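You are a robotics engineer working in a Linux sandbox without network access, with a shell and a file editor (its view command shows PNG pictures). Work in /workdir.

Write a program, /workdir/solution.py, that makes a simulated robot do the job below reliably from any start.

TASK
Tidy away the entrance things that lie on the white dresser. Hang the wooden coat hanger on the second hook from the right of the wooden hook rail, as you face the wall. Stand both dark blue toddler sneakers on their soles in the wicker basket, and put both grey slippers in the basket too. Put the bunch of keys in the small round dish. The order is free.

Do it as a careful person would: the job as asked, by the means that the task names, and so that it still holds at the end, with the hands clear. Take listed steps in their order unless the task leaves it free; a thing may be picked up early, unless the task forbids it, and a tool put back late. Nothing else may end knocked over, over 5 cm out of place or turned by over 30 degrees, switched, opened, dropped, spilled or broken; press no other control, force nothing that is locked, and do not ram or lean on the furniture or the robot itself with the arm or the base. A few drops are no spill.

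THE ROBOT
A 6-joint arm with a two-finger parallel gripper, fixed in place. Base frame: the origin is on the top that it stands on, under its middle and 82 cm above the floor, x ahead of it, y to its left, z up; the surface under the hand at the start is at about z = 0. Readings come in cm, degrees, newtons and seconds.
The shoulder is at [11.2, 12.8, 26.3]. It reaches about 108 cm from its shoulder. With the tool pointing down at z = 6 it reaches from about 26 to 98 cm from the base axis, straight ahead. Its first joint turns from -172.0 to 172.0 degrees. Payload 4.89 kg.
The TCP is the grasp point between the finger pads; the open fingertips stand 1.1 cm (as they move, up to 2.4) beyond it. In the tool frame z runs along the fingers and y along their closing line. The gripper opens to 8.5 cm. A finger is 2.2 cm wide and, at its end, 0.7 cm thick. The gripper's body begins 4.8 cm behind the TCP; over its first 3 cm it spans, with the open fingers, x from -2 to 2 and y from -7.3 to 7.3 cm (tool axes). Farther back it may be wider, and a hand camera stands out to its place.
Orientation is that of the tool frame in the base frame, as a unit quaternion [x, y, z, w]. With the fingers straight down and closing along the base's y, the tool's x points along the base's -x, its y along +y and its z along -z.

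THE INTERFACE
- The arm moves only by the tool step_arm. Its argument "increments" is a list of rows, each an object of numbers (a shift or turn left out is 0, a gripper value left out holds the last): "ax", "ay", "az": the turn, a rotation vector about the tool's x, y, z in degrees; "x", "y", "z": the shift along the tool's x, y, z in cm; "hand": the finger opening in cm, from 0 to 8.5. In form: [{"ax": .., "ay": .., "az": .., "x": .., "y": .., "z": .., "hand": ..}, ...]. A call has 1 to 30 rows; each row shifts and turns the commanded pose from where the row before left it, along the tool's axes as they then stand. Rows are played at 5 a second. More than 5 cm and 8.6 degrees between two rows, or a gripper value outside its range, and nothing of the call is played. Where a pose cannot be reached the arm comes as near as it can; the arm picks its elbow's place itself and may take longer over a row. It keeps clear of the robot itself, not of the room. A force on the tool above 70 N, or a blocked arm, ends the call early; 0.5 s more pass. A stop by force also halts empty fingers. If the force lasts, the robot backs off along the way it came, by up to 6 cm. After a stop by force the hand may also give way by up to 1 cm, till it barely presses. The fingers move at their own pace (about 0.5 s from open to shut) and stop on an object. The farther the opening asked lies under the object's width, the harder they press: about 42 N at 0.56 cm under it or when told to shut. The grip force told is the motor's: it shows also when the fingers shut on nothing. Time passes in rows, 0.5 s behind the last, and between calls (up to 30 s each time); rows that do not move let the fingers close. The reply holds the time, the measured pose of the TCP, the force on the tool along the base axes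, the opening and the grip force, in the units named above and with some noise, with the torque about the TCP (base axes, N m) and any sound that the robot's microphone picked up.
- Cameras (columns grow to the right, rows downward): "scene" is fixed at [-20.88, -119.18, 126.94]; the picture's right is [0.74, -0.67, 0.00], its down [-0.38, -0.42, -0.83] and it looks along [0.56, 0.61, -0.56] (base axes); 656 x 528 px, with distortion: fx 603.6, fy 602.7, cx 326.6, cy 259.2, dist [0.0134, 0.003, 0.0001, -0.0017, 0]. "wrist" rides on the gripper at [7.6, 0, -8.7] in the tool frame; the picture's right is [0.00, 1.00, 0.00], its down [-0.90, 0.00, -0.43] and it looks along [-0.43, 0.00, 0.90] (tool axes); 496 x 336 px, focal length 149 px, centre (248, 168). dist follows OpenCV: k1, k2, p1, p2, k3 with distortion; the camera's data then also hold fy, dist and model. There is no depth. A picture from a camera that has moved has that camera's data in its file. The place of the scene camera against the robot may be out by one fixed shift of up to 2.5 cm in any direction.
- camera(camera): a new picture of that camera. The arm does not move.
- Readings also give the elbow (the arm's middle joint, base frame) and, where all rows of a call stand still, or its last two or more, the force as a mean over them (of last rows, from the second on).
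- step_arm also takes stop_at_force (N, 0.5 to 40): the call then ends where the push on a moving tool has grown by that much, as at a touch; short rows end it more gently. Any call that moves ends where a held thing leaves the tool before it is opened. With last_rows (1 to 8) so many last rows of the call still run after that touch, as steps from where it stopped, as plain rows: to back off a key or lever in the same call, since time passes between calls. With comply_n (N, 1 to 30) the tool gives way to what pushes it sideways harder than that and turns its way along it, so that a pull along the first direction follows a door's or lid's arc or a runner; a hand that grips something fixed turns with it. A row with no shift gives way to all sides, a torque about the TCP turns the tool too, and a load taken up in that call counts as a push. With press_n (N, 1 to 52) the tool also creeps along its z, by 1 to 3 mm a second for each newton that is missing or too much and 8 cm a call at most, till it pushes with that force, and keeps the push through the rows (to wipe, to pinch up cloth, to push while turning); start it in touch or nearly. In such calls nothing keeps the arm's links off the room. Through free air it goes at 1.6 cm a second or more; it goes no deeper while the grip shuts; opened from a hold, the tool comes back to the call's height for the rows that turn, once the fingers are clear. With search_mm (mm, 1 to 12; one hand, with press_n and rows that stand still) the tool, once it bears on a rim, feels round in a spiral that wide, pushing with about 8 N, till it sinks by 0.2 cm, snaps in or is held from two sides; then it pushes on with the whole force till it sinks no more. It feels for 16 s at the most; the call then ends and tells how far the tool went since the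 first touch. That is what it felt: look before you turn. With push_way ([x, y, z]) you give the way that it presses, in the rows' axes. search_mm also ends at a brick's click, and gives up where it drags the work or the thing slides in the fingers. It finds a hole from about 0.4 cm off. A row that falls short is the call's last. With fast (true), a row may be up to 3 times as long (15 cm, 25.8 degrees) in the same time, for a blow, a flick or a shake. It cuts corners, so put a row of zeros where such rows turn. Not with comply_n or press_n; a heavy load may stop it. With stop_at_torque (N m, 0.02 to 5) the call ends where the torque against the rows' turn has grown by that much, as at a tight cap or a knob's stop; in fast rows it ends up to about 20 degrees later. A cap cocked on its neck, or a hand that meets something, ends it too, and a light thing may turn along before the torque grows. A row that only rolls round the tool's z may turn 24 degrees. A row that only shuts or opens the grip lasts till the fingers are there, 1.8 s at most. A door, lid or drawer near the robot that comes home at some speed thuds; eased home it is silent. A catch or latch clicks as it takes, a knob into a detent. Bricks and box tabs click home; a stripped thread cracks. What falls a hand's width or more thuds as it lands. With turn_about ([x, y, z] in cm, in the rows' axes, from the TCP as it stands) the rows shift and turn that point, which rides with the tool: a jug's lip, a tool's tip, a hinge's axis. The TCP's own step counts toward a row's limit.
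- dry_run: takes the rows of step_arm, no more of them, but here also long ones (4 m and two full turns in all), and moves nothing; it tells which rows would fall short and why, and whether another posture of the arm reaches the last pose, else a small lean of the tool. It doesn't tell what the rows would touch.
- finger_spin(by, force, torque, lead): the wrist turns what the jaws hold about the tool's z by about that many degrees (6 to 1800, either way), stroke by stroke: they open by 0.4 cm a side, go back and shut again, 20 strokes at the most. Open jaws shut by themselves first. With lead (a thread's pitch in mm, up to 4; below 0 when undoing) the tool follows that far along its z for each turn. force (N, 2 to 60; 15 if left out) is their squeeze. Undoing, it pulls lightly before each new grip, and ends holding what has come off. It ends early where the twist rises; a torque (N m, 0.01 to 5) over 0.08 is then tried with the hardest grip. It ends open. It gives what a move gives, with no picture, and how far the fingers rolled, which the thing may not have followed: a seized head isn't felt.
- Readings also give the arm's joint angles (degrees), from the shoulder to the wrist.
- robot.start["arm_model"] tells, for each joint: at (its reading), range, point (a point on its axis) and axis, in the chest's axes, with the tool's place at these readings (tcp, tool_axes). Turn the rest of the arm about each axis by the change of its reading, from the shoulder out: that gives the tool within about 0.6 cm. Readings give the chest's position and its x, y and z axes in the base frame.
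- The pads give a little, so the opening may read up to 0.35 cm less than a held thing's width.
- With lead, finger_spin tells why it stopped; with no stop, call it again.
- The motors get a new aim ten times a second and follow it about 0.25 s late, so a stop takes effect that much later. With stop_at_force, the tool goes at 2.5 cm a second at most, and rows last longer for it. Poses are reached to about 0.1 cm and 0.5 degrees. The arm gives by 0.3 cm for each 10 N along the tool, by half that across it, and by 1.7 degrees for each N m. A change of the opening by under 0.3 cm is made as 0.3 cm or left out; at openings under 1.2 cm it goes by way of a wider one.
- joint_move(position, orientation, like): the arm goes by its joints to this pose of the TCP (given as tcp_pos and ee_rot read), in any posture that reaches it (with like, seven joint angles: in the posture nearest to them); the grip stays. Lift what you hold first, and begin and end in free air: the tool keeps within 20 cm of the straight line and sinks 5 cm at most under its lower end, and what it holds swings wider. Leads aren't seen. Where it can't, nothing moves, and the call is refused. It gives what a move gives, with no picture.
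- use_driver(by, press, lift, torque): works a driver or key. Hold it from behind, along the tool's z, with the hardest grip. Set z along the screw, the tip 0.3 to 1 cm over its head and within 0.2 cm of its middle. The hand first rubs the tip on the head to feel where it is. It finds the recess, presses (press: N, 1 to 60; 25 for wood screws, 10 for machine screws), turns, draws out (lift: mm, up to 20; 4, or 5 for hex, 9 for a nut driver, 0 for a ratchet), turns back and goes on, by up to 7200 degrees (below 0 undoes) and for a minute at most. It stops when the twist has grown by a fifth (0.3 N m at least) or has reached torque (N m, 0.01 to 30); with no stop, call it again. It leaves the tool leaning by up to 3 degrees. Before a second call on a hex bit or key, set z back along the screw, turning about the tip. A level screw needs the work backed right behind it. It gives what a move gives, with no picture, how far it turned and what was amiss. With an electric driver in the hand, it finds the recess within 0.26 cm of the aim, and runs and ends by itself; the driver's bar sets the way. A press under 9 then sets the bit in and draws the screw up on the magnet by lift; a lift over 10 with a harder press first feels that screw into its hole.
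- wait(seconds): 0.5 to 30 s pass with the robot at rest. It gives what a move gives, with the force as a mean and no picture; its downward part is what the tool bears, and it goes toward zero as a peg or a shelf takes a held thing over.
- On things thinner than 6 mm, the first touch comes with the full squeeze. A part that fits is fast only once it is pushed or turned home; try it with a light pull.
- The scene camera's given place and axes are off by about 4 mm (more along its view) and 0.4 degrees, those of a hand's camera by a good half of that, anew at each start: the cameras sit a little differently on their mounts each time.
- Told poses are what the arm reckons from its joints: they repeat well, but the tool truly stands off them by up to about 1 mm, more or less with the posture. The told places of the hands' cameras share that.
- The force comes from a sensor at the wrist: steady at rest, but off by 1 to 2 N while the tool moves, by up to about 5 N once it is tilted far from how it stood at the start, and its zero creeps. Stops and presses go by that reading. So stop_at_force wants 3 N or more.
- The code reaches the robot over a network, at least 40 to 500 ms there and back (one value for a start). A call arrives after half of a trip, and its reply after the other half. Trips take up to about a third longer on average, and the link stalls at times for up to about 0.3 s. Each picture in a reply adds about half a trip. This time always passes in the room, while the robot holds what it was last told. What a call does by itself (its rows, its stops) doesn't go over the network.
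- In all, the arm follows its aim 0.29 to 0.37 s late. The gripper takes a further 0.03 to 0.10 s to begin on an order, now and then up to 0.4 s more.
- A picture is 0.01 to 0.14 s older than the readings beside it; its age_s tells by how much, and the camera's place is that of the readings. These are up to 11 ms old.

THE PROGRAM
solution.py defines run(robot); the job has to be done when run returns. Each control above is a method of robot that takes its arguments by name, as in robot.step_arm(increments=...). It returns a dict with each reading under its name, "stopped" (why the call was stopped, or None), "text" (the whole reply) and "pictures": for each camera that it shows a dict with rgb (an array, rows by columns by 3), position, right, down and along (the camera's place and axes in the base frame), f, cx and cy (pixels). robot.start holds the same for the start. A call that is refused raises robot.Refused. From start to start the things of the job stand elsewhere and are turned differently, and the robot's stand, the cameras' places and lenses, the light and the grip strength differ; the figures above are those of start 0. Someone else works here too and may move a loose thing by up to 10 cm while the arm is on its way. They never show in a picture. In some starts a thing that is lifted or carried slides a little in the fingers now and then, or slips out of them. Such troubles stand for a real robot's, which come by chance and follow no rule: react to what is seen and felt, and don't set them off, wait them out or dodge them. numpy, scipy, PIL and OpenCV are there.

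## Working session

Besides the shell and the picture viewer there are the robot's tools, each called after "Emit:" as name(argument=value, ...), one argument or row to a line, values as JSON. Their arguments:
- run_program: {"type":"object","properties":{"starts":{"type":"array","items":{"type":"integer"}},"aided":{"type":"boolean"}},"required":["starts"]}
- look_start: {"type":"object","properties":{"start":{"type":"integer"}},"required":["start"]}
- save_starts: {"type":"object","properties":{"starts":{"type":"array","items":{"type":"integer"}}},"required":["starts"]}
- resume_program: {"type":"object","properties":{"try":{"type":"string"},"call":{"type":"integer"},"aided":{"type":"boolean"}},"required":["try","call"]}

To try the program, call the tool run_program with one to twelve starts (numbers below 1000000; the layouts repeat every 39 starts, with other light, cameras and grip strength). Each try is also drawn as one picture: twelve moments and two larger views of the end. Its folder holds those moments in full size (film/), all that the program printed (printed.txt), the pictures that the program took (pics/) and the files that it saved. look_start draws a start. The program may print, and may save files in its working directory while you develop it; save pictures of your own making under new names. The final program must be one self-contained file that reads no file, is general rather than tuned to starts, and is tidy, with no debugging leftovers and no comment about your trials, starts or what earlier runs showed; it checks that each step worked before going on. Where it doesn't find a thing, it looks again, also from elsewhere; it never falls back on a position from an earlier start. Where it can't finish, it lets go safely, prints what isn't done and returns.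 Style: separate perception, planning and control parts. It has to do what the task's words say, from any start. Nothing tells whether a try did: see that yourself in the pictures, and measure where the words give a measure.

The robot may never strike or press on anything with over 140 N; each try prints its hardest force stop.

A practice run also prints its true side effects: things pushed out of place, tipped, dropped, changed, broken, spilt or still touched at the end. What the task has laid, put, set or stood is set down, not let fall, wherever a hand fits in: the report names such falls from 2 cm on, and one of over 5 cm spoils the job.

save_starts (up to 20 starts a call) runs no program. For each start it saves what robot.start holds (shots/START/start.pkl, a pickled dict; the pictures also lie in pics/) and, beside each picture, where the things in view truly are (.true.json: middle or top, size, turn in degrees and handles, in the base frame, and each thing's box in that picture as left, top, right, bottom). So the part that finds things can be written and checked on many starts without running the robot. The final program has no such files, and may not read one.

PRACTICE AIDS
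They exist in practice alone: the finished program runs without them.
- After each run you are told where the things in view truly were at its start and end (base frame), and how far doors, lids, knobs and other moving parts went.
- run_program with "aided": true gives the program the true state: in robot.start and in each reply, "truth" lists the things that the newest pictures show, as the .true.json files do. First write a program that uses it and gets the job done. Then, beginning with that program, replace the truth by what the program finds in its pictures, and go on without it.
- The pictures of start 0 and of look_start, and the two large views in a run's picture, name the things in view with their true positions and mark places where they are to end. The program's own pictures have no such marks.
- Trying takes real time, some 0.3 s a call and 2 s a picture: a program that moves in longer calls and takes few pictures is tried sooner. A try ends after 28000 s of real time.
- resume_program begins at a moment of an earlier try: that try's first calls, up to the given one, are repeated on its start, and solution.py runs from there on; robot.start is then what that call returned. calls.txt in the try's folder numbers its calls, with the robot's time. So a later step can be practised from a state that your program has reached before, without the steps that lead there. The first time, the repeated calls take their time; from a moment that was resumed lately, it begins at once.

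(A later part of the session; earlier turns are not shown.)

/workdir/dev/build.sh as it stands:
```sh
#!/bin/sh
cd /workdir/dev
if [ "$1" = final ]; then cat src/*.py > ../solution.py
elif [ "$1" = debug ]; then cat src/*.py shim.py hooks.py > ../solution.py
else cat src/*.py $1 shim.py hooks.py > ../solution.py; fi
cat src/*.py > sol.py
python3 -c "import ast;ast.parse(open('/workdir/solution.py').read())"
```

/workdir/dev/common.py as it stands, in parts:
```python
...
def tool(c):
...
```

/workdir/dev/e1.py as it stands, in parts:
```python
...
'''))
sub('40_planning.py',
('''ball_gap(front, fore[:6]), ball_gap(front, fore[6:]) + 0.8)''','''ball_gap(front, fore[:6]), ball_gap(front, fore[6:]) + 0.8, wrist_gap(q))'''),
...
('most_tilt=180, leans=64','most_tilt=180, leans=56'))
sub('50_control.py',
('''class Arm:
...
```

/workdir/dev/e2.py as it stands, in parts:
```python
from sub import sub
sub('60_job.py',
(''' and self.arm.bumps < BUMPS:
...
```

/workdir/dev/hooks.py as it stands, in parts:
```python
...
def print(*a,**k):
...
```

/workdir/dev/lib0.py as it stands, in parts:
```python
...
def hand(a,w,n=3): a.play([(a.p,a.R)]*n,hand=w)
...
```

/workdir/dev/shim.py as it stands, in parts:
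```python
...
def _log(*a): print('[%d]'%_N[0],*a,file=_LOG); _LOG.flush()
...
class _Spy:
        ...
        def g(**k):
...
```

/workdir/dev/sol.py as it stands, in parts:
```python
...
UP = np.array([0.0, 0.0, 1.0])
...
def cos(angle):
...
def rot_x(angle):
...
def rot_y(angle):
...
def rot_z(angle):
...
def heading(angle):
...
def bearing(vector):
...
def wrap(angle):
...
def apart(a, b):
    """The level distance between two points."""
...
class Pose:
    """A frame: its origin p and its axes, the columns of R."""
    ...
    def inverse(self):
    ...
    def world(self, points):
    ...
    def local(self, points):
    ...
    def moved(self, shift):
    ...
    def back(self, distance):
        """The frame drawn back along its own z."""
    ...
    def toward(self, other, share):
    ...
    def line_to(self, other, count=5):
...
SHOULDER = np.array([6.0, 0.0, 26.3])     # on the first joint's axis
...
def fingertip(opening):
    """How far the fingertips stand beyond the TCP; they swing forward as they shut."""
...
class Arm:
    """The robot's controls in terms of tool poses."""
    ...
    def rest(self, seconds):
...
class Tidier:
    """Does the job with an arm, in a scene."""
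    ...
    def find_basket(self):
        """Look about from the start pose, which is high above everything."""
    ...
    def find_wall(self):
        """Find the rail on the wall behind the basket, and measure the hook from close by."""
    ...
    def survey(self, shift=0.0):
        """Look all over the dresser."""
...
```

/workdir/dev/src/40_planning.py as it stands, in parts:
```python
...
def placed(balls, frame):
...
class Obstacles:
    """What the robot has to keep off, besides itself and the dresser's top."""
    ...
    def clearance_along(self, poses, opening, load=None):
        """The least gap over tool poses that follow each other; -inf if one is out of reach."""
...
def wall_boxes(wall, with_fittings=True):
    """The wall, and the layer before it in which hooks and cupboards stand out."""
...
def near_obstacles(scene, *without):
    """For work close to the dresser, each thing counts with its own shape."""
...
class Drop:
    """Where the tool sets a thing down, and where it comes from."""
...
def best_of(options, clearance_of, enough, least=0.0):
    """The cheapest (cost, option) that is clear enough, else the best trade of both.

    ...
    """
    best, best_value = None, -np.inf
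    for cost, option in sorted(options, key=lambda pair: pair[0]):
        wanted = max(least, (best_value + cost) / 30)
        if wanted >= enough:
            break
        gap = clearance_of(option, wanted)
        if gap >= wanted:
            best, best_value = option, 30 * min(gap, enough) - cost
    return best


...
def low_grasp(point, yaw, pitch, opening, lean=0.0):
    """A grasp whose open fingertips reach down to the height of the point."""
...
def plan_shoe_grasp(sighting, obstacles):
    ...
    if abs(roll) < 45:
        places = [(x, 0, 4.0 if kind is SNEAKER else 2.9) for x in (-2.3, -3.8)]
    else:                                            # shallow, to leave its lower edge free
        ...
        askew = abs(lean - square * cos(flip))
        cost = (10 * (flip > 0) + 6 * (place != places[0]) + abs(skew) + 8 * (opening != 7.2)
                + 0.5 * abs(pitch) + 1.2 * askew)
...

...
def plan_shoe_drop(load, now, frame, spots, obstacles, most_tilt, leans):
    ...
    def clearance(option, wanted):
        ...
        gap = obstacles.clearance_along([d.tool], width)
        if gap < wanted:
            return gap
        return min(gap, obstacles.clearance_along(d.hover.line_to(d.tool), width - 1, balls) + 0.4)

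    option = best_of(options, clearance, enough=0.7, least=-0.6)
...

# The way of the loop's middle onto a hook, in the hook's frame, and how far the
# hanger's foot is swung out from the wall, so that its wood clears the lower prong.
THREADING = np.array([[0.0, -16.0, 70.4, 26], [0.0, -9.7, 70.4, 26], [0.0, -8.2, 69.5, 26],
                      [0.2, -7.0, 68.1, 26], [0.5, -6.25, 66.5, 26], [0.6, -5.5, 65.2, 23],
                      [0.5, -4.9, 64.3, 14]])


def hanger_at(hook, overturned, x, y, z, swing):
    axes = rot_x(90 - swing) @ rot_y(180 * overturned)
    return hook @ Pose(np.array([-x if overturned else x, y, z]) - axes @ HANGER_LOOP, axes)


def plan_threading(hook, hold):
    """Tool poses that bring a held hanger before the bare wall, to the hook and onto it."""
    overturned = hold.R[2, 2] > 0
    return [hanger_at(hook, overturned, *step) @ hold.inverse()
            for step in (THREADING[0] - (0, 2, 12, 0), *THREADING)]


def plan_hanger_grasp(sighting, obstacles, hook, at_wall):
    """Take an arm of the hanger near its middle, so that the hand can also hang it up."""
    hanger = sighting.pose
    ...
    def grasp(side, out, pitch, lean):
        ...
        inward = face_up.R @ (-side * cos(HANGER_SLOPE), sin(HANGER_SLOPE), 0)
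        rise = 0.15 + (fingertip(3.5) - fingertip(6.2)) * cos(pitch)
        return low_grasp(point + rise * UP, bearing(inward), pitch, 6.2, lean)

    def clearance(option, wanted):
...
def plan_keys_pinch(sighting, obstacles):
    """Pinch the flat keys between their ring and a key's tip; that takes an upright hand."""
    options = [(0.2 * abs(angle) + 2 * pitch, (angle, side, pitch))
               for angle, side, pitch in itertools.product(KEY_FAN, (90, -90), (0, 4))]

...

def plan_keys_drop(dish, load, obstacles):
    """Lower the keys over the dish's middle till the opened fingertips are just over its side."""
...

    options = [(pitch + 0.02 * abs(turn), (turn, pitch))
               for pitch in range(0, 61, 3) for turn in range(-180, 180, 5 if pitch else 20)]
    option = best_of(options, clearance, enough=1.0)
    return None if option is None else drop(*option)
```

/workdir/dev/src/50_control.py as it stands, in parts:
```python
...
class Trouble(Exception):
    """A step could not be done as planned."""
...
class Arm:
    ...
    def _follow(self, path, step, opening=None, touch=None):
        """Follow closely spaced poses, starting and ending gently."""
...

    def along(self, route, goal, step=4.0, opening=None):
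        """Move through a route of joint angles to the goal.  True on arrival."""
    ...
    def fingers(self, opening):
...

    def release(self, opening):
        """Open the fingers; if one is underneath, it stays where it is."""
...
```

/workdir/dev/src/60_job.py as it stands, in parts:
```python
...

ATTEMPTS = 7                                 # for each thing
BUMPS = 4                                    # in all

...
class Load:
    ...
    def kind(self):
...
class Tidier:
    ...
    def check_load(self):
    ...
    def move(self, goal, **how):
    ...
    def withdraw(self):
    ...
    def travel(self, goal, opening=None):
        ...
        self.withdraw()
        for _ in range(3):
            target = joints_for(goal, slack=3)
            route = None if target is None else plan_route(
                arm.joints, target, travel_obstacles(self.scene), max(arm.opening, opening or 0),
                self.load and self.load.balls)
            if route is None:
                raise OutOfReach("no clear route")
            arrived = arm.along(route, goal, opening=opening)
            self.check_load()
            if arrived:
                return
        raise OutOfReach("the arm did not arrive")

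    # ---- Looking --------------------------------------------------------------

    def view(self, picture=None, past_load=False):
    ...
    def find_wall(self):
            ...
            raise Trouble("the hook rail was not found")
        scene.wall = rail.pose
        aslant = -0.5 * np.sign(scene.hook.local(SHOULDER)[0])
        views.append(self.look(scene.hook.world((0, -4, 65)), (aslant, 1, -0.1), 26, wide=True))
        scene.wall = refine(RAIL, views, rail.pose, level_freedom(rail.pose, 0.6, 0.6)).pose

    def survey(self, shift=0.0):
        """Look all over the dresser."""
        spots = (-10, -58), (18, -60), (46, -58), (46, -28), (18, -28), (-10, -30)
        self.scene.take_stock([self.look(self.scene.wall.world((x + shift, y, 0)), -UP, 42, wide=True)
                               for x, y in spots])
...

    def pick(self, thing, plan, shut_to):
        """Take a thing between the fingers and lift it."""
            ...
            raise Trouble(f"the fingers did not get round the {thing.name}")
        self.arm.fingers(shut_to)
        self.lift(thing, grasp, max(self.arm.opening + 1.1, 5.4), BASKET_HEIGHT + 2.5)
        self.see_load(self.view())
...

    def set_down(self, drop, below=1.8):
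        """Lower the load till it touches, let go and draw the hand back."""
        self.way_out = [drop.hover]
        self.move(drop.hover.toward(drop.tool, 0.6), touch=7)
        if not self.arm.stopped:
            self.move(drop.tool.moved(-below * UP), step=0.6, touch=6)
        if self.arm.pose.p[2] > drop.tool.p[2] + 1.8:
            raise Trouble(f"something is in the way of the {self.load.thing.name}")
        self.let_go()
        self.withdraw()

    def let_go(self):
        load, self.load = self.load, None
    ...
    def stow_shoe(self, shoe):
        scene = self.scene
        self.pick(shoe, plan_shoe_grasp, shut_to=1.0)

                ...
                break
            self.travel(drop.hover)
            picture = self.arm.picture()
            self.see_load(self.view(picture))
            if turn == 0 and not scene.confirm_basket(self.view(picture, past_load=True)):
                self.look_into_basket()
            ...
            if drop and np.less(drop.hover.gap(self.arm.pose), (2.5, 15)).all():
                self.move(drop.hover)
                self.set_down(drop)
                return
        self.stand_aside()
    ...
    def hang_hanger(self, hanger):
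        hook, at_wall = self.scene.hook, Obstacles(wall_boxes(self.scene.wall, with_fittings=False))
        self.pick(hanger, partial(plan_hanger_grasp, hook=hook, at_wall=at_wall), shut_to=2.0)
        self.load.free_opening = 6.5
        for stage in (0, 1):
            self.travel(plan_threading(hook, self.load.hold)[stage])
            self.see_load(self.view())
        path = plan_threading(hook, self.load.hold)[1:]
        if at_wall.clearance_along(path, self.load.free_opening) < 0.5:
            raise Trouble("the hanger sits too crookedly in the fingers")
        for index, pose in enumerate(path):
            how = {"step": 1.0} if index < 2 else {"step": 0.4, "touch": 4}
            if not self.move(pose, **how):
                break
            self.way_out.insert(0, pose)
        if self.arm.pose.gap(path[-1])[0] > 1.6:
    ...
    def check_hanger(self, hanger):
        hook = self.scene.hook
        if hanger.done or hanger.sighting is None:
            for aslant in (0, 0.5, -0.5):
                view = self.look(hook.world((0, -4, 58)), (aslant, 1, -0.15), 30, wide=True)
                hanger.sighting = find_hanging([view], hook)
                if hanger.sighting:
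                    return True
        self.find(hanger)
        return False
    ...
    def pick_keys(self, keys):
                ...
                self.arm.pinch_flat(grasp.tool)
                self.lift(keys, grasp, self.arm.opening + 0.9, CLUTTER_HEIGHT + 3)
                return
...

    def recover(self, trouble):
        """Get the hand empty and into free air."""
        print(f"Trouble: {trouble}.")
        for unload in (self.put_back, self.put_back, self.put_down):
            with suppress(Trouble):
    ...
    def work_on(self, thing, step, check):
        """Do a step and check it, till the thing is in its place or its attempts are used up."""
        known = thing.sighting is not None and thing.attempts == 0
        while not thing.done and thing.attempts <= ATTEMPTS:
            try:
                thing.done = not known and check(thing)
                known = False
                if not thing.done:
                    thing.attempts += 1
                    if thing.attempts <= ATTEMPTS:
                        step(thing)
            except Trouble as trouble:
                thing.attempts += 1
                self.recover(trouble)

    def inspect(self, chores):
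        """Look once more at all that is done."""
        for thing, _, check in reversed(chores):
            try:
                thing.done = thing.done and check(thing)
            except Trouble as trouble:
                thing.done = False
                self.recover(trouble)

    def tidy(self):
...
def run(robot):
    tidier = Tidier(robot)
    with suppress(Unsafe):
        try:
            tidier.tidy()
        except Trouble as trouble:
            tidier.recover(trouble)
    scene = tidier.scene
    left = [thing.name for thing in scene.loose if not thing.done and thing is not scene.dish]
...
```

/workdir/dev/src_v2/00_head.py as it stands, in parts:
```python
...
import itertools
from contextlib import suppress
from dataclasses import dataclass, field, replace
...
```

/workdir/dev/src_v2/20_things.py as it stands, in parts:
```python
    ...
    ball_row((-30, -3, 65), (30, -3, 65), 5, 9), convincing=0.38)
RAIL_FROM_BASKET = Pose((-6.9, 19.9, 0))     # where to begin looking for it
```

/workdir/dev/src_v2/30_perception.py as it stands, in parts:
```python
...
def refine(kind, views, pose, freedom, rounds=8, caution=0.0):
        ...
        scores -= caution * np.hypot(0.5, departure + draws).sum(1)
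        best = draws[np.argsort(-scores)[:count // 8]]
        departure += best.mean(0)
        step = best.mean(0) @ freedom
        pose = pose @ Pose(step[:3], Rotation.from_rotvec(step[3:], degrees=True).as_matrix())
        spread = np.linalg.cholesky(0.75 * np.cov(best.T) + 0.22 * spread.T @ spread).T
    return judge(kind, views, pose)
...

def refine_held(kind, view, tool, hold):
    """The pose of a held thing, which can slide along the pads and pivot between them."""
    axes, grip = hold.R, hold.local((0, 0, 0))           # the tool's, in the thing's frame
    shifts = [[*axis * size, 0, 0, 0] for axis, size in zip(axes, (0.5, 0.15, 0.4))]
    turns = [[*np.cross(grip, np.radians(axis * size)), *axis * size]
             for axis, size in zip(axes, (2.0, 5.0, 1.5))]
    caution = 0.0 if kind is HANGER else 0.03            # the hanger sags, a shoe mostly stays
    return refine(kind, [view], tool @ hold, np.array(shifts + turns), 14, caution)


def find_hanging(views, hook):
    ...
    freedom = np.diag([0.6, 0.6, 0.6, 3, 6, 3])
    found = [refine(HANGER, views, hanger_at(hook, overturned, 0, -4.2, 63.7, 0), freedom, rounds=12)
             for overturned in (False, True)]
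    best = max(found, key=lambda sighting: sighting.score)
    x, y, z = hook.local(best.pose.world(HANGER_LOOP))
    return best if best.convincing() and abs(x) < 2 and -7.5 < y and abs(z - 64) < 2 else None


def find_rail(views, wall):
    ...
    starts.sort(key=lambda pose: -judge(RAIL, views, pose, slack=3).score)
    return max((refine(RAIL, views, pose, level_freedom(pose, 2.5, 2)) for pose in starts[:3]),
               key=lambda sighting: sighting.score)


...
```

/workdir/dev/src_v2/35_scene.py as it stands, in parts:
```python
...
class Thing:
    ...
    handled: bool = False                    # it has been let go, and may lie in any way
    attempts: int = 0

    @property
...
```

View /workdir/out/a.png

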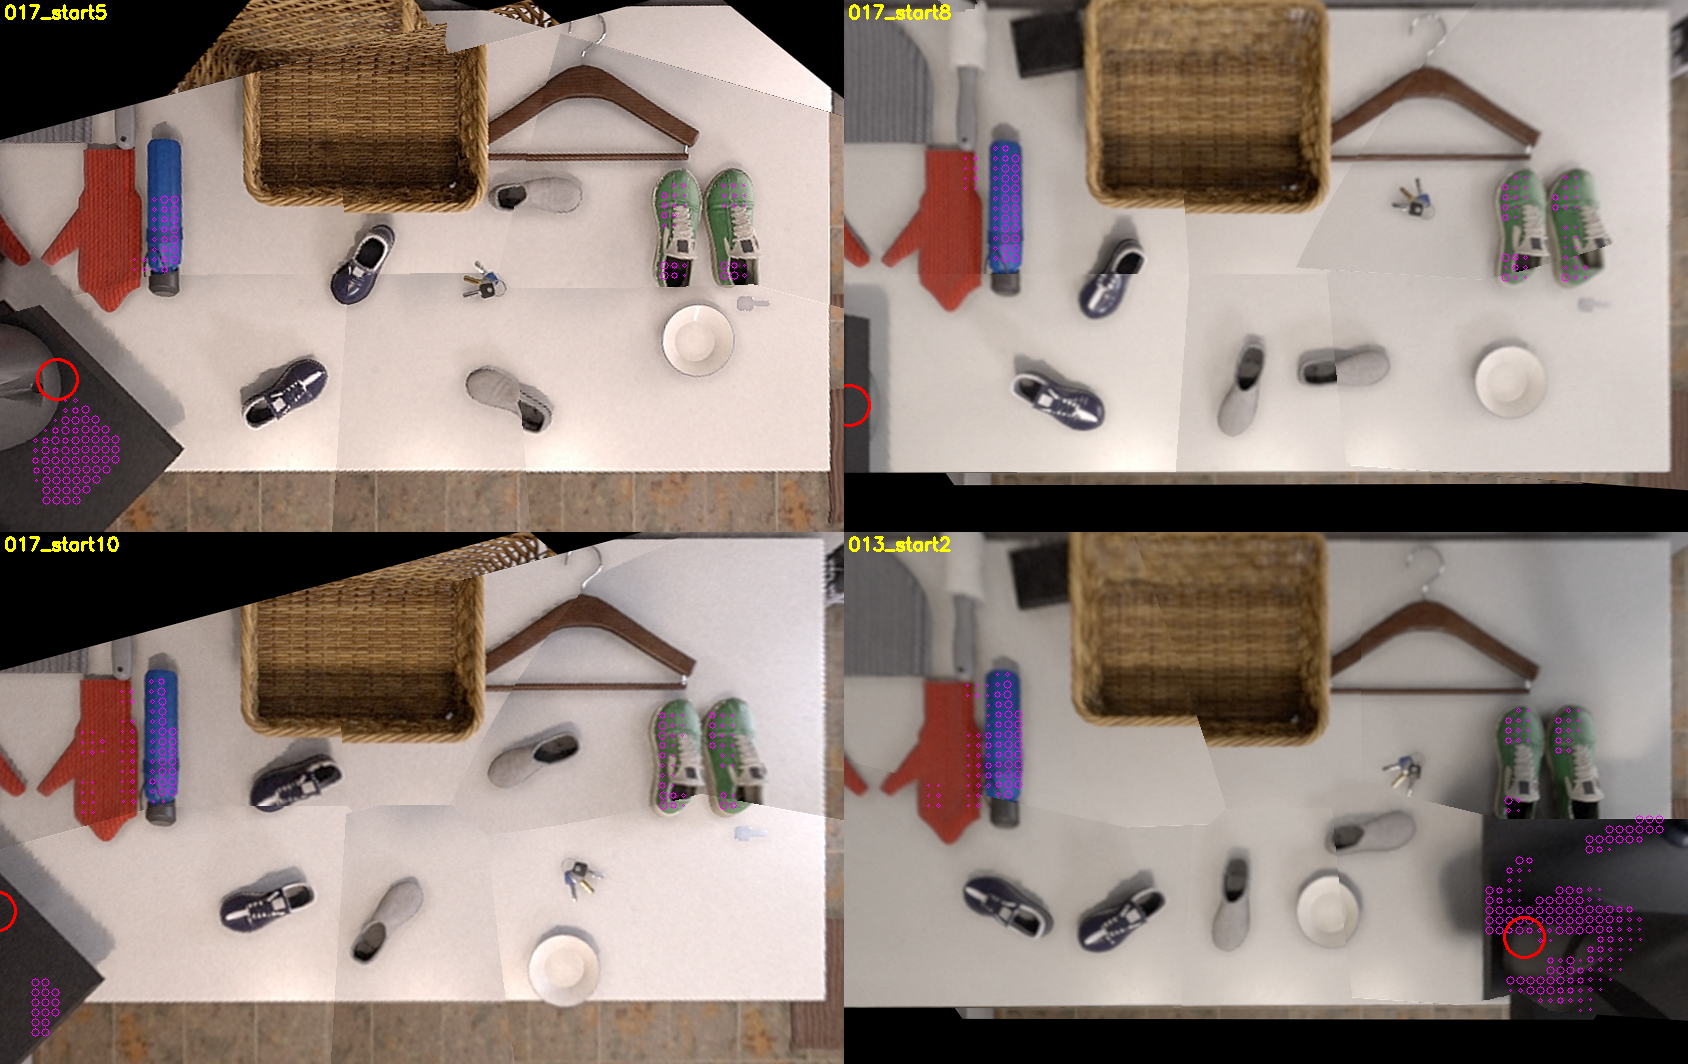

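```bash
cd /workdir/dev; cat > ed1.py <<'E'
from sub import sub
sub('00_head.py',("from contextlib import suppress","from contextlib import contextmanager, suppress"))
sub('30_perception.py',
('''def refine_held(kind, view, tool, hold):
    """The pose of a held thing, which can slide along the pads and pivot between them."""
    axes, grip = hold.R, hold.local((0, 0, 0))           # the tool's, in the thing's frame
    shifts = [[*axis * size, 0, 0, 0] for axis, size in zip(axes, (0.5, 0.15, 0.4))]
    turns = [[*np.cross(grip, np.radians(axis * size)), *axis * size]
             for axis, size in zip(axes, (2.0, 5.0, 1.5))]
    caution = 0.0 if kind is HANGER else 0.03            # the hanger sags, a shoe mostly stays
    return refine(kind, [view], tool @ hold, np.array(shifts + turns), 14, caution)
''','''def best(sightings):
    return max(sightings, key=lambda sighting: sighting.score)


def refine_held(kind, view, tool, hold):
    """The sighting of a held thing, which can slide along the pads and pivot between them."""
    def fit(start, caution):
        axes, grip = start.R, start.local((0, 0, 0))     # the tool's, in the thing's frame
        shifts = [[*axis * size, 0, 0, 0] for axis, size in zip(axes, (0.5, 0.15, 0.4))]
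        turns = [[*np.cross(grip, np.radians(axis * size)), *axis * size]
                 for axis, size in zip(axes, (2.0, 5.0, 1.5))]
        return refine(kind, [view], tool @ start, np.array(shifts + turns), 14, caution)

    stayed = fit(hold, 0.0 if kind is HANGER else 0.03)  # the hanger always sags
    slid = best(fit(Pose((0, 0, 1), rot_y(pivot)) @ hold, 0.01) for pivot in (0, -14, -28, 14))
    return slid if slid.score > stayed.score + 0.05 else stayed
'''),
('''    found = [refine(HANGER, views, hanger_at(hook, overturned, 0, -4.2, 63.7, 0), freedom, rounds=12)
             for overturned in (False, True)]
    best = max(found, key=lambda sighting: sighting.score)
    x, y, z = hook.local(best.pose.world(HANGER_LOOP))
    return best if best.convincing() and abs(x) < 2 and -7.5 < y and abs(z - 64) < 2 else None
''','''    found = best(refine(HANGER, views, hanger_at(hook, overturned, *HANGING), freedom, rounds=12)
                 for overturned in (False, True))
    x, y, z = hook.local(found.pose.world(HANGER_LOOP))
    return found if found.convincing() and abs(x) < 2 and -7.5 < y and abs(z - 64) < 2 else None
'''),
('''    return max((refine(RAIL, views, pose, level_freedom(pose, 2.5, 2)) for pose in starts[:3]),
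               key=lambda sighting: sighting.score)
''','''    return best(refine(RAIL, views, pose, level_freedom(pose, 2.5, 2)) for pose in starts[:3])


def measure_wall(views, wall):
    """The wall's frame from close views of the rail, allowing for a camera that nods a little."""
    freedom = np.vstack([level_freedom(wall, 0.35, 0.5), [0, 0, 0.25, 0, 0, 0]])
    rail = best(refine(RAIL, views, wall @ Pose((0, depth, 0)), freedom, rounds=10)
                for depth in np.arange(-2.4, 2.5, 0.8))
    return Pose((*rail.pose.p[:2], 0), rail.pose.R)
'''),
('''        best = draws[np.argsort(-scores)[:count // 8]]
        departure += best.mean(0)
        step = best.mean(0) @ freedom
''','''        elite = draws[np.argsort(-scores)[:count // 8]]
        departure += elite.mean(0)
        step = elite.mean(0) @ freedom
'''),("np.cov(best.T)","np.cov(elite.T)"))
sub('35_scene.py',("    attempts: int = 0\n",""))
sub('40_planning.py',
('''    best, best_value = None, -np.inf
    for cost, option in sorted(options, key=lambda pair: pair[0]):
        wanted = max(least, (best_value + cost) / 30)
        if wanted >= enough:
            break
        gap = clearance_of(option, wanted)
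        if gap >= wanted:
            best, best_value = option, 30 * min(gap, enough) - cost
    return best
''','''    chosen, value = None, -np.inf
    for cost, option in sorted(options, key=lambda pair: pair[0]):
        wanted = max(least, (value + cost) / 30)
        if wanted >= enough:
            break
        gap = clearance_of(option, wanted)
        if gap >= wanted:
            chosen, value = option, 30 * min(gap, enough) - cost
    return chosen
'''),
("places = [(x, 0, 4.0 if kind is SNEAKER else 2.9) for x in (-2.3, -3.8)]",
 "places = [(x, 0, 4.0 if kind is SNEAKER else 2.7) for x in (-1.5, -2.5, -3.8)]"),
("6 * (place != places[0])","5 * places.index(place)"),
('''                      [0.5, -4.9, 64.3, 14]])


def hanger_at(hook, overturned, x, y, z, swing):
    axes = rot_x(90 - swing) @ rot_y(180 * overturned)
    return hook @ Pose(np.array([-x if overturned else x, y, z]) - axes @ HANGER_LOOP, axes)


def plan_threading(hook, hold):
    """Tool poses that bring a held hanger before the bare wall, to the hook and onto it."""
    overturned = hold.R[2, 2] > 0
    return [hanger_at(hook, overturned, *step) @ hold.inverse()
            for step in (THREADING[0] - (0, 2, 12, 0), *THREADING)]
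''','''                      [0.5, -4.9, 64.3, 14]])


def plan_threading(hook, hold, obstacles, skews=(0, 4, -4, 8, -8, 12, -12)):
    """Tool poses that bring a held hanger before the bare wall, to the hook and onto it.

    The hanger is turned a little askew to the wall if the arm asks for that.
    """
    def path(skew):
        return [hanger_at(hook, hold.R[2, 2] > 0, *step, skew) @ hold.inverse()
                for step in (THREADING[0] - (0, 2, 12, 0), *THREADING)]

    skew = best_of([(abs(skew), skew) for skew in skews],
                   lambda skew, _: obstacles.clearance_along(path(skew), HANGER_OPENING),
                   enough=1.2, least=0.3)
    return None if skew is None else path(skew)
'''),
("THREADING = np.array(","THREADING = np.array("),
('''        rise = 0.15 + (fingertip(3.5) - fingertip(6.2)) * cos(pitch)
        return low_grasp(point + rise * UP, bearing(inward), pitch, 6.2, lean)
''','''        rise = 0.15 + (fingertip(3.5) - fingertip(HANGER_OPENING)) * cos(pitch)
        return low_grasp(point + rise * UP, bearing(inward), pitch, HANGER_OPENING, lean)
'''),
('''        if gap < wanted:
            return gap
        return min(gap, at_wall.clearance_along(plan_threading(hook, g.tool.inverse() @ hanger), 6.2))
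''','''        if gap < wanted or plan_threading(hook, g.tool.inverse() @ hanger, at_wall, skews=(0,)):
            return gap
        return -np.inf
'''),
("# The way of the loop's middle onto","HANGER_OPENING = 6.3\n\n# The way of the loop's middle onto"),
('''    """Pinch the flat keys between their ring and a key's tip; that takes an upright hand."""
''','''    """Pinch the flat keys between their ring and an upper key's tip; that takes an upright hand."""
'''),
("itertools.product(KEY_FAN, (90, -90), (0, 4))","itertools.product(KEY_FAN[1:], (90, -90), (0, 4))"),
("def plan_keys_drop(dish, load, obstacles):","def plan_keys_drop(dish, load, now, obstacles):"),
('''    options = [(pitch + 0.02 * abs(turn), (turn, pitch))
               for pitch in range(0, 61, 3) for turn in range(-180, 180, 5 if pitch else 20)]
    option = best_of(options, clearance, enough=1.0)
    return None if option is None else drop(*option)
''','''    options = [(pitch + 0.02 * abs(wrap(outward + turn - now.yaw)), (turn, pitch))
               for pitch in range(0, 61, 3) for turn in range(-180, 180, 5 if pitch else 20)]
    option = best_of(options, clearance, enough=1.0)
    return None if option is None else drop(*option)


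def plan_keys_carry(load, now, drop, obstacles):
    """Tool poses that take the keys to above their drop, no higher than the dish's rim asks.

    They are only held by the fingertips, so they are kept close over the bare dresser.
    """
    balls = placed(load.balls, Pose(R=drop.tool.R))
    height = DISH_HEIGHT + 0.4 - (balls[:, 2] - balls[:, 3]).min()
    start, end = (Pose((*pose.p[:2], height), pose.R) for pose in (now, drop.tool))
    aside = heading(bearing(end.p - start.p) + 90)

    def path(detour, turned):
        corner = Pose(start.toward(end, 0.5).p + detour * aside, start.toward(end, turned).R)
        return [*start.line_to(corner, 7)[:-1], *corner.line_to(end, 7)]

    options = [(2 * abs(detour) - turned, (detour, turned))
               for detour in range(-15, 16, 3) for turned in (0.5, 1)]
    option = best_of(options, lambda o, _: obstacles.clearance_along(path(*o), load.free_opening,
                                                                     load.balls), 3.0, least=0.5)
    return None if option is None else path(*option)
'''))
sub('20_things.py',
('''RAIL_FROM_BASKET = Pose((-6.9, 19.9, 0))     # where to begin looking for it
''','''RAIL_FROM_BASKET = Pose((-6.9, 19.9, 0))     # where to begin looking for it
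HANGING = 0.0, -4.2, 63.7, 0.0               # the hanger at rest, as hanger_at takes it


def hanger_at(hook, overturned, x, y, z, swing, skew=0.0):
    """The hanger with its loop's middle at x, y, z of a hook, and its foot swung from the wall."""
    axes = rot_z(skew) @ rot_x(90 - swing) @ rot_y(180 * overturned)
    return hook @ Pose(np.array([-x if overturned else x, y, z]) - axes @ HANGER_LOOP, axes)
'''))
sub('50_control.py',
('''    def along(self, route''','''    def through(self, poses, step=2.0):
        """Move through closely spaced poses.  True on arrival."""
        return self._follow([self.aim, *poses], step)

    def along(self, route'''),
('''    def release(self, opening):''','''    def grip_gently(self, force):
        """Shut the fingers bit by bit, till they squeeze with that force."""
        opening = min(self.opening, 5.6)
        while self.squeeze < force and opening > 1.5:
            opening -= 0.33
            self.fingers(opening)

    def release(self, opening):'''))
sub('60_job.py',
('''ATTEMPTS = 7                                 # for each thing
''','''ROUNDS, TRIES = 4, 3                         # rounds over all things, tries for each in a round
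'''),
('''        scene.wall = rail.pose
        aslant = -0.5 * np.sign(scene.hook.local(SHOULDER)[0])
        views.append(self.look(scene.hook.world((0, -4, 65)), (aslant, 1, -0.1), 26, wide=True))
        scene.wall = refine(RAIL, views, rail.pose, level_freedom(rail.pose, 0.6, 0.6)).pose
''','''        scene.wall = rail.pose
        self.measure_hook(views, (-0.5 * np.sign(scene.hook.local(SHOULDER)[0]),))

    def measure_hook(self, views, slants):
        scene = self.scene
        views = views + [self.look(scene.hook.world((0, -4, 65)), (slant, 1, -0.1), 26, wide=True)
                         for slant in slants]
        scene.wall = measure_wall(views, scene.wall)
'''),
("    def pick(self, thing, plan, shut_to):","    def pick(self, thing, plan):"),
('''        self.arm.fingers(shut_to)
''','''        if thing.sighting.kind.soft_width:
            self.arm.grip_gently(15)
        else:
            self.arm.fingers(1.0)
'''),
('''    def set_down(self, drop, below=1.8):
        """Lower the load till it touches, let go and draw the hand back."""
        self.way_out = [drop.hover]
        self.move(drop.hover.toward(drop.tool, 0.6), touch=7)
        if not self.arm.stopped:
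            self.move(drop.tool.moved(-below * UP), step=0.6, touch=6)
        if self.arm.pose.p[2] > drop.tool.p[2] + 1.8:
            raise Trouble(f"something is in the way of the {self.load.thing.name}")
        self.let_go()
        self.withdraw()
''','''    def set_down(self, drop, below, firmly):
        """Lower the load till it touches, let go and draw the hand back.

        If it touches early, it is pushed on firmly, which levels it if it hangs askew.
        """
        def short():
            return self.arm.pose.p[2] - drop.tool.p[2]

        self.way_out = [drop.hover]
        self.move(drop.tool.moved(-below * UP), step=0.6, touch=6)
        if 1.0 < short() < 6:
            self.move(drop.tool, step=0.5, touch=firmly)
        if short() > 3.0:
            raise Trouble(f"something is in the way of the {self.load.thing.name}")
        self.let_go()
        self.withdraw()
'''),
("self.pick(shoe, plan_shoe_grasp, shut_to=1.0)","self.pick(shoe, plan_shoe_grasp)"),
('''                self.move(drop.hover)
                self.set_down(drop)
''','''                self.move(drop.hover)
                self.set_down(drop, below=1.8, firmly=10)
'''),
('''        self.travel(drop.hover)
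        self.set_down(drop)

''','''        self.travel(drop.hover)
        self.set_down(drop, below=1.8, firmly=10)

'''),
('''        hook, at_wall = self.scene.hook, Obstacles(wall_boxes(self.scene.wall, with_fittings=False))
        self.pick(hanger, partial(plan_hanger_grasp, hook=hook, at_wall=at_wall), shut_to=2.0)
        self.load.free_opening = 6.5
        for stage in (0, 1):
            self.travel(plan_threading(hook, self.load.hold)[stage])
            self.see_load(self.view())
        path = plan_threading(hook, self.load.hold)[1:]
        if at_wall.clearance_along(path, self.load.free_opening) < 0.5:
            raise Trouble("the hanger sits too crookedly in the fingers")
        for index, pose in enumerate(path):
            how = {"step": 1.0} if index < 2 else {"step": 0.4, "touch": 4}
            if not self.move(pose, **how):
                break
''','''        if hanger.handled:                   # a try has failed, so make sure of the hook
            self.measure_hook([], (-0.6, 0, 0.6))
        hook, at_wall = self.scene.hook, Obstacles(wall_boxes(self.scene.wall, with_fittings=False))
        self.pick(hanger, partial(plan_hanger_grasp, hook=hook, at_wall=at_wall))
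        self.load.free_opening = HANGER_OPENING

        def plan():
            found = plan_threading(hook, self.load.hold, at_wall)
            if found is None:
                raise Trouble("the hanger sits too crookedly in the fingers")
            return found

        for stage in (0, 1):
            self.travel(plan()[stage])
            self.see_load(self.view())
        path = plan()[1:]
        for index, pose in enumerate(path):
            how = {"step": 1.0} if index < 2 else {"step": 0.4, "touch": 4}
            if not self.move(pose, **how):
                break
'''),
('''        self.let_go()
        hanger.sighting = None
        self.withdraw()
''','''        self.let_go()
        self.withdraw()
'''),
('''        if hanger.done or hanger.sighting is None:
            for aslant in (0, 0.5, -0.5):
                view = self.look(hook.world((0, -4, 58)), (aslant, 1, -0.15), 30, wide=True)
                hanger.sighting = find_hanging([view], hook)
                if hanger.sighting:
                    return True
''','''        for slant in (0, 0.5, -0.5) if hanger.handled else ():
            view = self.look(hook.world((0, -4, 58)), (slant, 1, -0.15), 30, wide=True)
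            hanging = find_hanging([view], hook)
            if hanging:
                hanger.sighting = hanging
                return True
'''),
('''        for _ in range(3):
            planned_at = dish.pose
            drop = plan_keys_drop(dish.pose, self.load, near_obstacles(self.scene, keys, dish))
            if drop is None:
                raise Trouble("no way to the dish")
            self.travel(drop.hover)
            found = self.scene.follow(dish, [self.view(past_load=True)])
            shift = dish.pose.p - planned_at.p
            if not found:
                self.find(dish)
            elif np.linalg.norm(shift) < 1.0:
                self.set_down(Drop(drop.tool.moved(shift), drop.hover.moved(shift)), below=0)
                return
        raise Trouble("the dish did not stay in place")
''','''        self.carry_keys(stop_short=9)
        self.scene.follow(dish, [self.view(past_load=True)])
        self.set_down(self.carry_keys(), below=0, firmly=4)

    def carry_keys(self, stop_short=0.0):
        """Carry the keys toward the dish.  Gives their drop."""
        scene, load = self.scene, self.load
        obstacles = near_obstacles(scene, scene.keys, scene.dish)
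        drop = plan_keys_drop(scene.dish.pose, load, self.arm.aim, obstacles)
        if drop is None:
            raise Trouble("no way to the dish")
        path = plan_keys_carry(load, self.arm.aim, drop, obstacles)
        if path is None:
            self.way_out = [Pose((*self.arm.aim.p[:2], drop.hover.p[2]), self.arm.aim.R)]
            self.travel(drop.hover)
        else:
            ahead = [pose for pose in path[1:] if apart(pose.p, drop.tool.p) >= stop_short]
            self.arm.through([path[0], *ahead])
            self.check_load()
        return drop
'''),
("self.arm.opening + 0.9, CLUTTER_HEIGHT + 3)","self.arm.opening + 0.9, DISH_HEIGHT)"),
('''    def recover(self, trouble):
        """Get the hand empty and into free air."""
        print(f"Trouble: {trouble}.")
''','''    @contextmanager
    def recovering(self):
        """After trouble, go on with the hand empty and in free air."""
        try:
            yield
        except Trouble as trouble:
            print(f"Trouble: {trouble}.")
            self.recover()

    def recover(self):
'''),
('''        """Do a step and check it, till the thing is in its place or its attempts are used up."""
        known = thing.sighting is not None and thing.attempts == 0
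        while not thing.done and thing.attempts <= ATTEMPTS:
            try:
                thing.done = not known and check(thing)
                known = False
                if not thing.done:
                    thing.attempts += 1
                    if thing.attempts <= ATTEMPTS:
                        step(thing)
            except Trouble as trouble:
                thing.attempts += 1
                self.recover(trouble)

    def inspect(self, chores):
        """Look once more at all that is done."""
        for thing, _, check in reversed(chores):
            try:
                thing.done = thing.done and check(thing)
            except Trouble as trouble:
                thing.done = False
                self.recover(trouble)
''','''        """Do a step and check it, a few times if need be, as long as the thing is found."""
        for _ in range(TRIES):
            if thing.sighting:
                with self.recovering():
                    step(thing)
            self.inspect(thing, check)
            if thing.done or thing.sighting is None:
                return

    def inspect(self, thing, check):
        thing.done = False
        with self.recovering():
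            thing.done = check(thing)
'''),
('''        for _ in range(3):
            for chore in chores:
                self.work_on(*chore)
            self.inspect(chores)
            if all(thing.done or thing.attempts > ATTEMPTS for thing, _, _ in chores):
                break
''','''        for _ in range(ROUNDS):
            for thing, step, check in chores:
                if not thing.done:
                    self.work_on(thing, step, check)
            for thing, _, check in reversed(chores):
                self.inspect(thing, check)
            if all(thing.done for thing, _, _ in chores):
                return
'''),
('''    with suppress(Unsafe):
        try:
            tidier.tidy()
        except Trouble as trouble:
            tidier.recover(trouble)
''','''    with suppress(Unsafe), tidier.recovering():
        tidier.tidy()
'''))
E
python3 ed1.py && ./build.sh debug && grep -n "best\b" src/*.py | head -20; cat t22.py | head -40
```

```text
src/30_perception.py:379:    """Sightings of a kind of thing on the floor of an area, the best first."""
src/30_perception.py:392:def best(sightings):
src/30_perception.py:406:    slid = best(fit(Pose((0, 0, 1), rot_y(pivot)) @ hold, 0.01) for pivot in (0, -14, -28, 14))
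src/30_perception.py:413:    found = best(refine(HANGER, views, hanger_at(hook, overturned, *HANGING), freedom, rounds=12)
src/30_perception.py:420:    """The best sighting of the rail on a wall that is roughly known."""
src/30_perception.py:423:    return best(refine(RAIL, views, pose, level_freedom(pose, 2.5, 2)) for pose in starts[:3])
src/30_perception.py:429:    rail = best(refine(RAIL, views, wall @ Pose((0, depth, 0)), freedom, rounds=10)
src/35_scene.py:87:        """The best credible sighting of a thing in an area, or None."""
src/40_planning.py:203:    """The cheapest (cost, option) that is clear enough, else the best trade of both.
import sys,glob
from common import *
for d in sorted(sum([glob.glob(f'/workdir/runs/{p}*') for p in sys.argv[1:]],[])):
    run=d.split('/')[-1]; out=[]
    for c in shots(run):
        if c['cam']!='wrist' or c['width']>6.0 or not c['T']: continue
        t=tool(c); L=[(np.linalg.norm(t.local(x['centre'])),n,x) for n,x in c['T'].items() if 'centre' in x and any(k in n for k in('slipper','sneaker','hanger'))]
        if not L: continue
        dd,n,x=min(L,key=lambda a:a[0])
        if dd>12 or t.p[2]<9: continue
        out.append('%s%d %s w%.1f %s t%s/%d'%('\n  ' if 'pick<' in c['tag'] else '| ',c['call'],n.split()[-1][:4],c['width'],t.local(x['centre']).round(1),x.get('tilt'),180-t.tilt))
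    print(run,' '.join(out))
```

```bash
cd /workdir/dev; cat > x_fall.py <<'E'


# ---------------- practice only: let things fall on purpose ----------------
_FALLS={'sneaker':2,'slipper':2,'hanger':0,'keys':0}
_ONLY_SHOES=True
_rng=np.random.default_rng(1); _left={}; _T=[None]; _budget=[None]
_init=Tidier.__init__
def _init2(s,r):
    global _rng
    _init(s,r); _T[0]=s; _rng=np.random.default_rng(int(abs(r.start['pictures']['wrist']['rgb'].astype(int).sum()))%100000)
Tidier.__init__=_init2
_play0=Arm._play
def _play1(s,poses,opening=None,touch=None):
    t=_T[0]
    if t is None or t.load is None: _budget[0]=None
    elif _left.setdefault(t.load.thing,_FALLS[t.load.thing.name])>0 and touch is None and opening is None:
        if _budget[0] is None: _budget[0]=_rng.uniform(6,32)
        for i,(a,b) in enumerate(zip([s.aim,*poses],poses)):
            _budget[0]-=a.gap(b)[0]
            if _budget[0]<0:
                _left[t.load.thing]-=1; _budget[0]=None
                if i: _play0(s,poses[:i])
                _play0(s,(poses[i:i+3]+[poses[-1]]*3)[:3] if i+3>len(poses) else poses[i:i+3],8.5)
                s.rest(1.0); s.fingers(0); _log('FALL',t.load.thing.name,s.pose.p.round(1)); return False
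    return _play0(s,poses,opening,touch)
Arm._play=_play1
if _ONLY_SHOES:
    def _tidy(s):
        s.find_basket(); s.find_wall(); s.survey()
        for _ in range(2):
            for shoe in s.scene.shoes:
                if not shoe.done: s.work_on(shoe,s.stow_shoe,s.check_shoe)
    Tidier.tidy=_tidy
E
./build.sh debug
```

```text
(no output)
```

Emit:
run_program(
  starts=[5,6,8,9],
  aided=true,
)

```text
start 5: the program ran to its end; ended at 1075 s after 488 calls; force stops 0; side effects: slipper left on the floor; slipper left was dropped, not set down; left kids slipper was let fall 101 cm into its place; picture: runs/018_start5/film.png
truly, at the start (base frame, cm): wooden hanger middle [98.1, -26.4, 0.7], turned -45.0 degrees; fourth hook rail hook top [83.7, 0.3, 66.8], turned -45.0 degrees; right toddler sneaker middle [29.7, -26.7, 3.6], turned -14.0 degrees; basket top [68.6, -4.9, 0.8], turned -45.0 degrees; left toddler sneaker middle [53.2, -21.4, 3.6], turned -167.0 degrees; left kids slipper middle [80.2, -32.9, 2.3], turned -42.0 degrees; right kids slipper middle [54.5, -53.0, 2.2], turned 106.0 degrees; bunch of keys middle [64.6, -37.4, 0.3], turned 115.0 degrees; key dish top [81.7, -67.2, 0.8], turned -127.0 degrees
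truly, at the end (base frame, cm): wooden hanger middle [84.5, 1.0, 55.3], turned -52.0 degrees; fourth hook rail hook top [83.7, 0.3, 66.8], turned -45.0 degrees; right toddler sneaker middle [70.7, -8.7, 4.4], turned 46.0 degrees; basket top [68.7, -5.0, 0.8], turned -45.0 degrees; left toddler sneaker middle [66.3, -2.7, 4.4], turned -132.0 degrees; right kids slipper middle [76.2, -12.9, 3.0], turned 45.0 degrees; bunch of keys middle [81.9, -67.7, 1.6], turned -139.0 degrees; key dish top [81.5, -67.2, 0.8], turned -129.0 degrees; hat basket middle [68.7, -5.0, 6.5], turned -45.0 degrees; folding umbrella middle [36.3, 5.5, 2.6], turned 45.0 degrees; wallet middle [60.4, 20.9, 0.9], turned -35.0 degrees
truly, parts that move: key cabinet door turns from 0 (shut) to 105 (open) degrees: 0 at the start, 0 to 0 on the way, 0 at the end; top right hall dresser drawer slides from 0 (shut) to 633 (open) mm: 0 at the start, 0 to 0 on the way, 0 at the end; middle right hall dresser drawer slides from 0 (shut) to 633 (open) mm: 0 at the start, 0 to 0 on the way, 0 at the end; top left hall dresser drawer slides from 0 (shut) to 633 (open) mm: 0 at the start, 0 to 0 on the way, 0 at the end
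Trouble: the keys slipped out of the fingers.
Trouble: the fingers did not get round the slipper.
Trouble: the fingers did not get round the slipper.
Trouble: the fingers did not get round the slipper.
Trouble: the fingers did not get round the slipper.
Trouble: the fingers did not get round the slipper.
Trouble: the fingers did not get round the slipper.
Trouble: the fingers did not get round the slipper.
Trouble: the fingers did not get round the slipper.
Trouble: the fingers did not get round the slipper.
Not done: slipper.

start 6: the program ran to its end; ended at 394 s after 182 calls; force stops 0; side effects: slipper left was dropped, not set down; left kids slipper was let fall 19 cm into its place; picture: runs/018_start6/film.png
truly, at the start (base frame, cm): wooden hanger middle [95.1, 47.4, 0.7], turned -3.0 degrees; fourth hook rail hook top [54.0, 54.4, 66.8], turned 0.0 degrees; right toddler sneaker middle [42.2, -4.0, 3.6], turned -54.0 degrees; basket top [47.0, 40.0, 0.8], turned 0.0 degrees; left toddler sneaker middle [51.8, 13.9, 3.6], turned -108.0 degrees; left kids slipper middle [69.6, 17.8, 2.3], turned -137.0 degrees; right kids slipper middle [73.6, 0.6, 2.2], turned -109.0 degrees; bunch of keys middle [83.4, 22.2, 0.3], turned 36.0 degrees; key dish top [99.9, 0.2, 0.8], turned -50.0 degrees
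truly, at the end (base frame, cm): wooden hanger middle [54.3, 56.2, 55.3], turned -2.0 degrees; fourth hook rail hook top [54.0, 54.4, 66.8], turned 0.0 degrees; right toddler sneaker middle [43.4, 39.7, 4.4], turned -91.0 degrees; left toddler sneaker middle [47.9, 40.5, 6.3], turned 94.0 degrees; left kids slipper middle [54.6, 33.9, 4.7], turned 151.0 degrees; right kids slipper middle [57.4, 40.9, 3.0], turned -86.0 degrees; bunch of keys middle [100.1, -0.3, 1.4], turned -88.0 degrees; key dish top [99.9, -0.3, 0.8], turned -49.0 degrees; hat basket middle [47.0, 40.0, 6.5], turned 0.0 degrees; folding umbrella middle [16.8, 24.5, 2.6], turned 90.0 degrees; wallet middle [23.0, 52.5, 0.9], turned 10.0 degrees
truly, parts that move: key cabinet door turns from 0 (shut) to 105 (open) degrees: 0 at the start, 0 to 0 on the way, 0 at the end; top right hall dresser drawer slides from 0 (shut) to 633 (open) mm: 0 at the start, 0 to 0 on the way, 0 at the end
Everything is tidied away.

start 8: the program ran to its end; ended at 1017 s after 487 calls; force stops 0; side effects: none; picture: runs/018_start8/film.png
truly, at the start (base frame, cm): wooden hanger middle [98.1, 50.6, 0.7], turned 0.0 degrees; fourth hook rail hook top [69.0, 59.4, 66.8], turned 0.0 degrees; right toddler sneaker middle [39.8, 1.2, 3.6], turned -27.0 degrees; basket top [62.0, 45.0, 0.8], turned 0.0 degrees; left toddler sneaker middle [47.9, 20.3, 3.6], turned -121.0 degrees; left kids slipper middle [69.1, 2.8, 2.3], turned -106.0 degrees; right kids slipper middle [84.8, 5.7, 2.2], turned 6.0 degrees; bunch of keys middle [96.5, 32.5, 0.3], turned 135.0 degrees; key dish top [110.6, 4.0, 0.8], turned 115.0 degrees
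truly, at the end (base frame, cm): wooden hanger middle [69.1, 60.7, 55.3], turned 3.0 degrees; fourth hook rail hook top [69.0, 59.4, 66.8], turned 0.0 degrees; right toddler sneaker middle [57.8, 44.1, 4.4], turned -87.0 degrees; basket top [61.1, 44.9, 0.8], turned -1.0 degrees; left toddler sneaker middle [64.8, 44.5, 4.4], turned -90.0 degrees; left kids slipper middle [71.4, 45.5, 3.1], turned -93.0 degrees; right kids slipper middle [49.5, 44.9, 3.0], turned 91.0 degrees; bunch of keys middle [96.5, 31.8, 0.3], turned 137.0 degrees; key dish top [110.6, 4.0, 0.8], turned 115.0 degrees; hat basket middle [61.1, 44.9, 6.5], turned -1.0 degrees; folding umbrella middle [31.8, 29.5, 2.6], turned 90.0 degrees; wallet middle [38.0, 57.5, 0.9], turned 10.0 degrees
truly, parts that move: key cabinet door turns from 0 (shut) to 105 (open) degrees: 0 at the start, 0 to 0 on the way, 0 at the end; top right hall dresser drawer slides from 0 (shut) to 633 (open) mm: 0 at the start, 0 to 0 on the way, 0 at the end; middle right hall dresser drawer slides from 0 (shut) to 633 (open) mm: 0 at the start, 0 to 0 on the way, 0 at the end
Trouble: a straight move leads out of reach.
Trouble: the hanger slipped out of the fingers.
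Trouble: the hanger was not found.
Trouble: the keys was not found.
Trouble: the keys was not found.
Trouble: the keys was not found.
Trouble: the keys was not found.
Trouble: the keys was not found.
Trouble: the keys was not found.
Trouble: the keys was not found.
Trouble: the keys was not found.
Trouble: the keys was not found.
Not done: keys.

start 9: the program ran to its end; ended at 1532 s after 693 calls; force stops 0; side effects: toddler navy left tipped; picture: runs/018_start9/film.png
truly, at the start (base frame, cm): wooden hanger middle [105.4, -30.3, 0.7], turned -43.0 degrees; fourth hook rail hook top [87.3, -3.3, 66.8], turned -45.0 degrees; right toddler sneaker middle [42.3, -15.5, 3.6], turned 55.0 degrees; basket top [72.1, -8.5, 0.8], turned -45.0 degrees; left toddler sneaker middle [56.5, -23.3, 3.6], turned 41.0 degrees; left kids slipper middle [61.5, -31.9, 2.3], turned 45.0 degrees; right kids slipper middle [65.8, -40.7, 2.2], turned -116.0 degrees; bunch of keys middle [82.2, -66.1, 0.3], turned -154.0 degrees; key dish top [62.9, -63.8, 0.8], turned -56.0 degrees
truly, at the end (base frame, cm): wooden hanger middle [88.0, -2.6, 55.3], turned -51.0 degrees; fourth hook rail hook top [87.3, -3.3, 66.8], turned -45.0 degrees; right toddler sneaker middle [38.3, -29.7, 3.6], turned 48.0 degrees; basket top [72.2, -8.5, 0.8], turned -45.0 degrees; left toddler sneaker middle [76.9, -15.3, 5.1], turned 60.0 degrees; left kids slipper middle [69.7, -6.8, 2.8], turned -70.0 degrees; right kids slipper middle [80.1, -16.7, 3.0], turned -126.0 degrees; bunch of keys middle [63.0, -63.9, 1.4], turned -152.0 degrees; key dish top [62.9, -63.8, 0.8], turned -56.0 degrees; hat basket middle [72.2, -8.5, 6.5], turned -45.0 degrees; folding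 umbrella middle [39.8, 1.9, 2.6], turned 45.0 degrees; wallet middle [64.0, 17.3, 0.9], turned -35.0 degrees
truly, parts that move: key cabinet door turns from 0 (shut) to 105 (open) degrees: 0 at the start, 0 to 0 on the way, 0 at the end; top right hall dresser drawer slides from 0 (shut) to 633 (open) mm: 0 at the start, 0 to 0 on the way, 0 at the end; middle right hall dresser drawer slides from 0 (shut) to 633 (open) mm: 0 at the start, 0 to 0 on the way, 0 at the end
Trouble: something is in the way of the sneaker.
Trouble: something is in the way of the sneaker.
Trouble: something is in the way of the sneaker.
Trouble: something is in the way of the sneaker.
Trouble: something is in the way of the sneaker.
Trouble: something is in the way of the sneaker.
Trouble: the slipper was not found.
Trouble: the slipper was not found.
Trouble: something is in the way of the sneaker.
Trouble: something is in the way of the sneaker.
Trouble: something is in the way of the sneaker.
Trouble: no way to take the slipper.
Trouble: no way to take the slipper.
Trouble: no way to take the slipper.
Trouble: something is in the way of the sneaker.
Trouble: something is in the way of the sneaker.
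Trouble: something is in the way of the sneaker.
Not done: sneaker, slipper.
```

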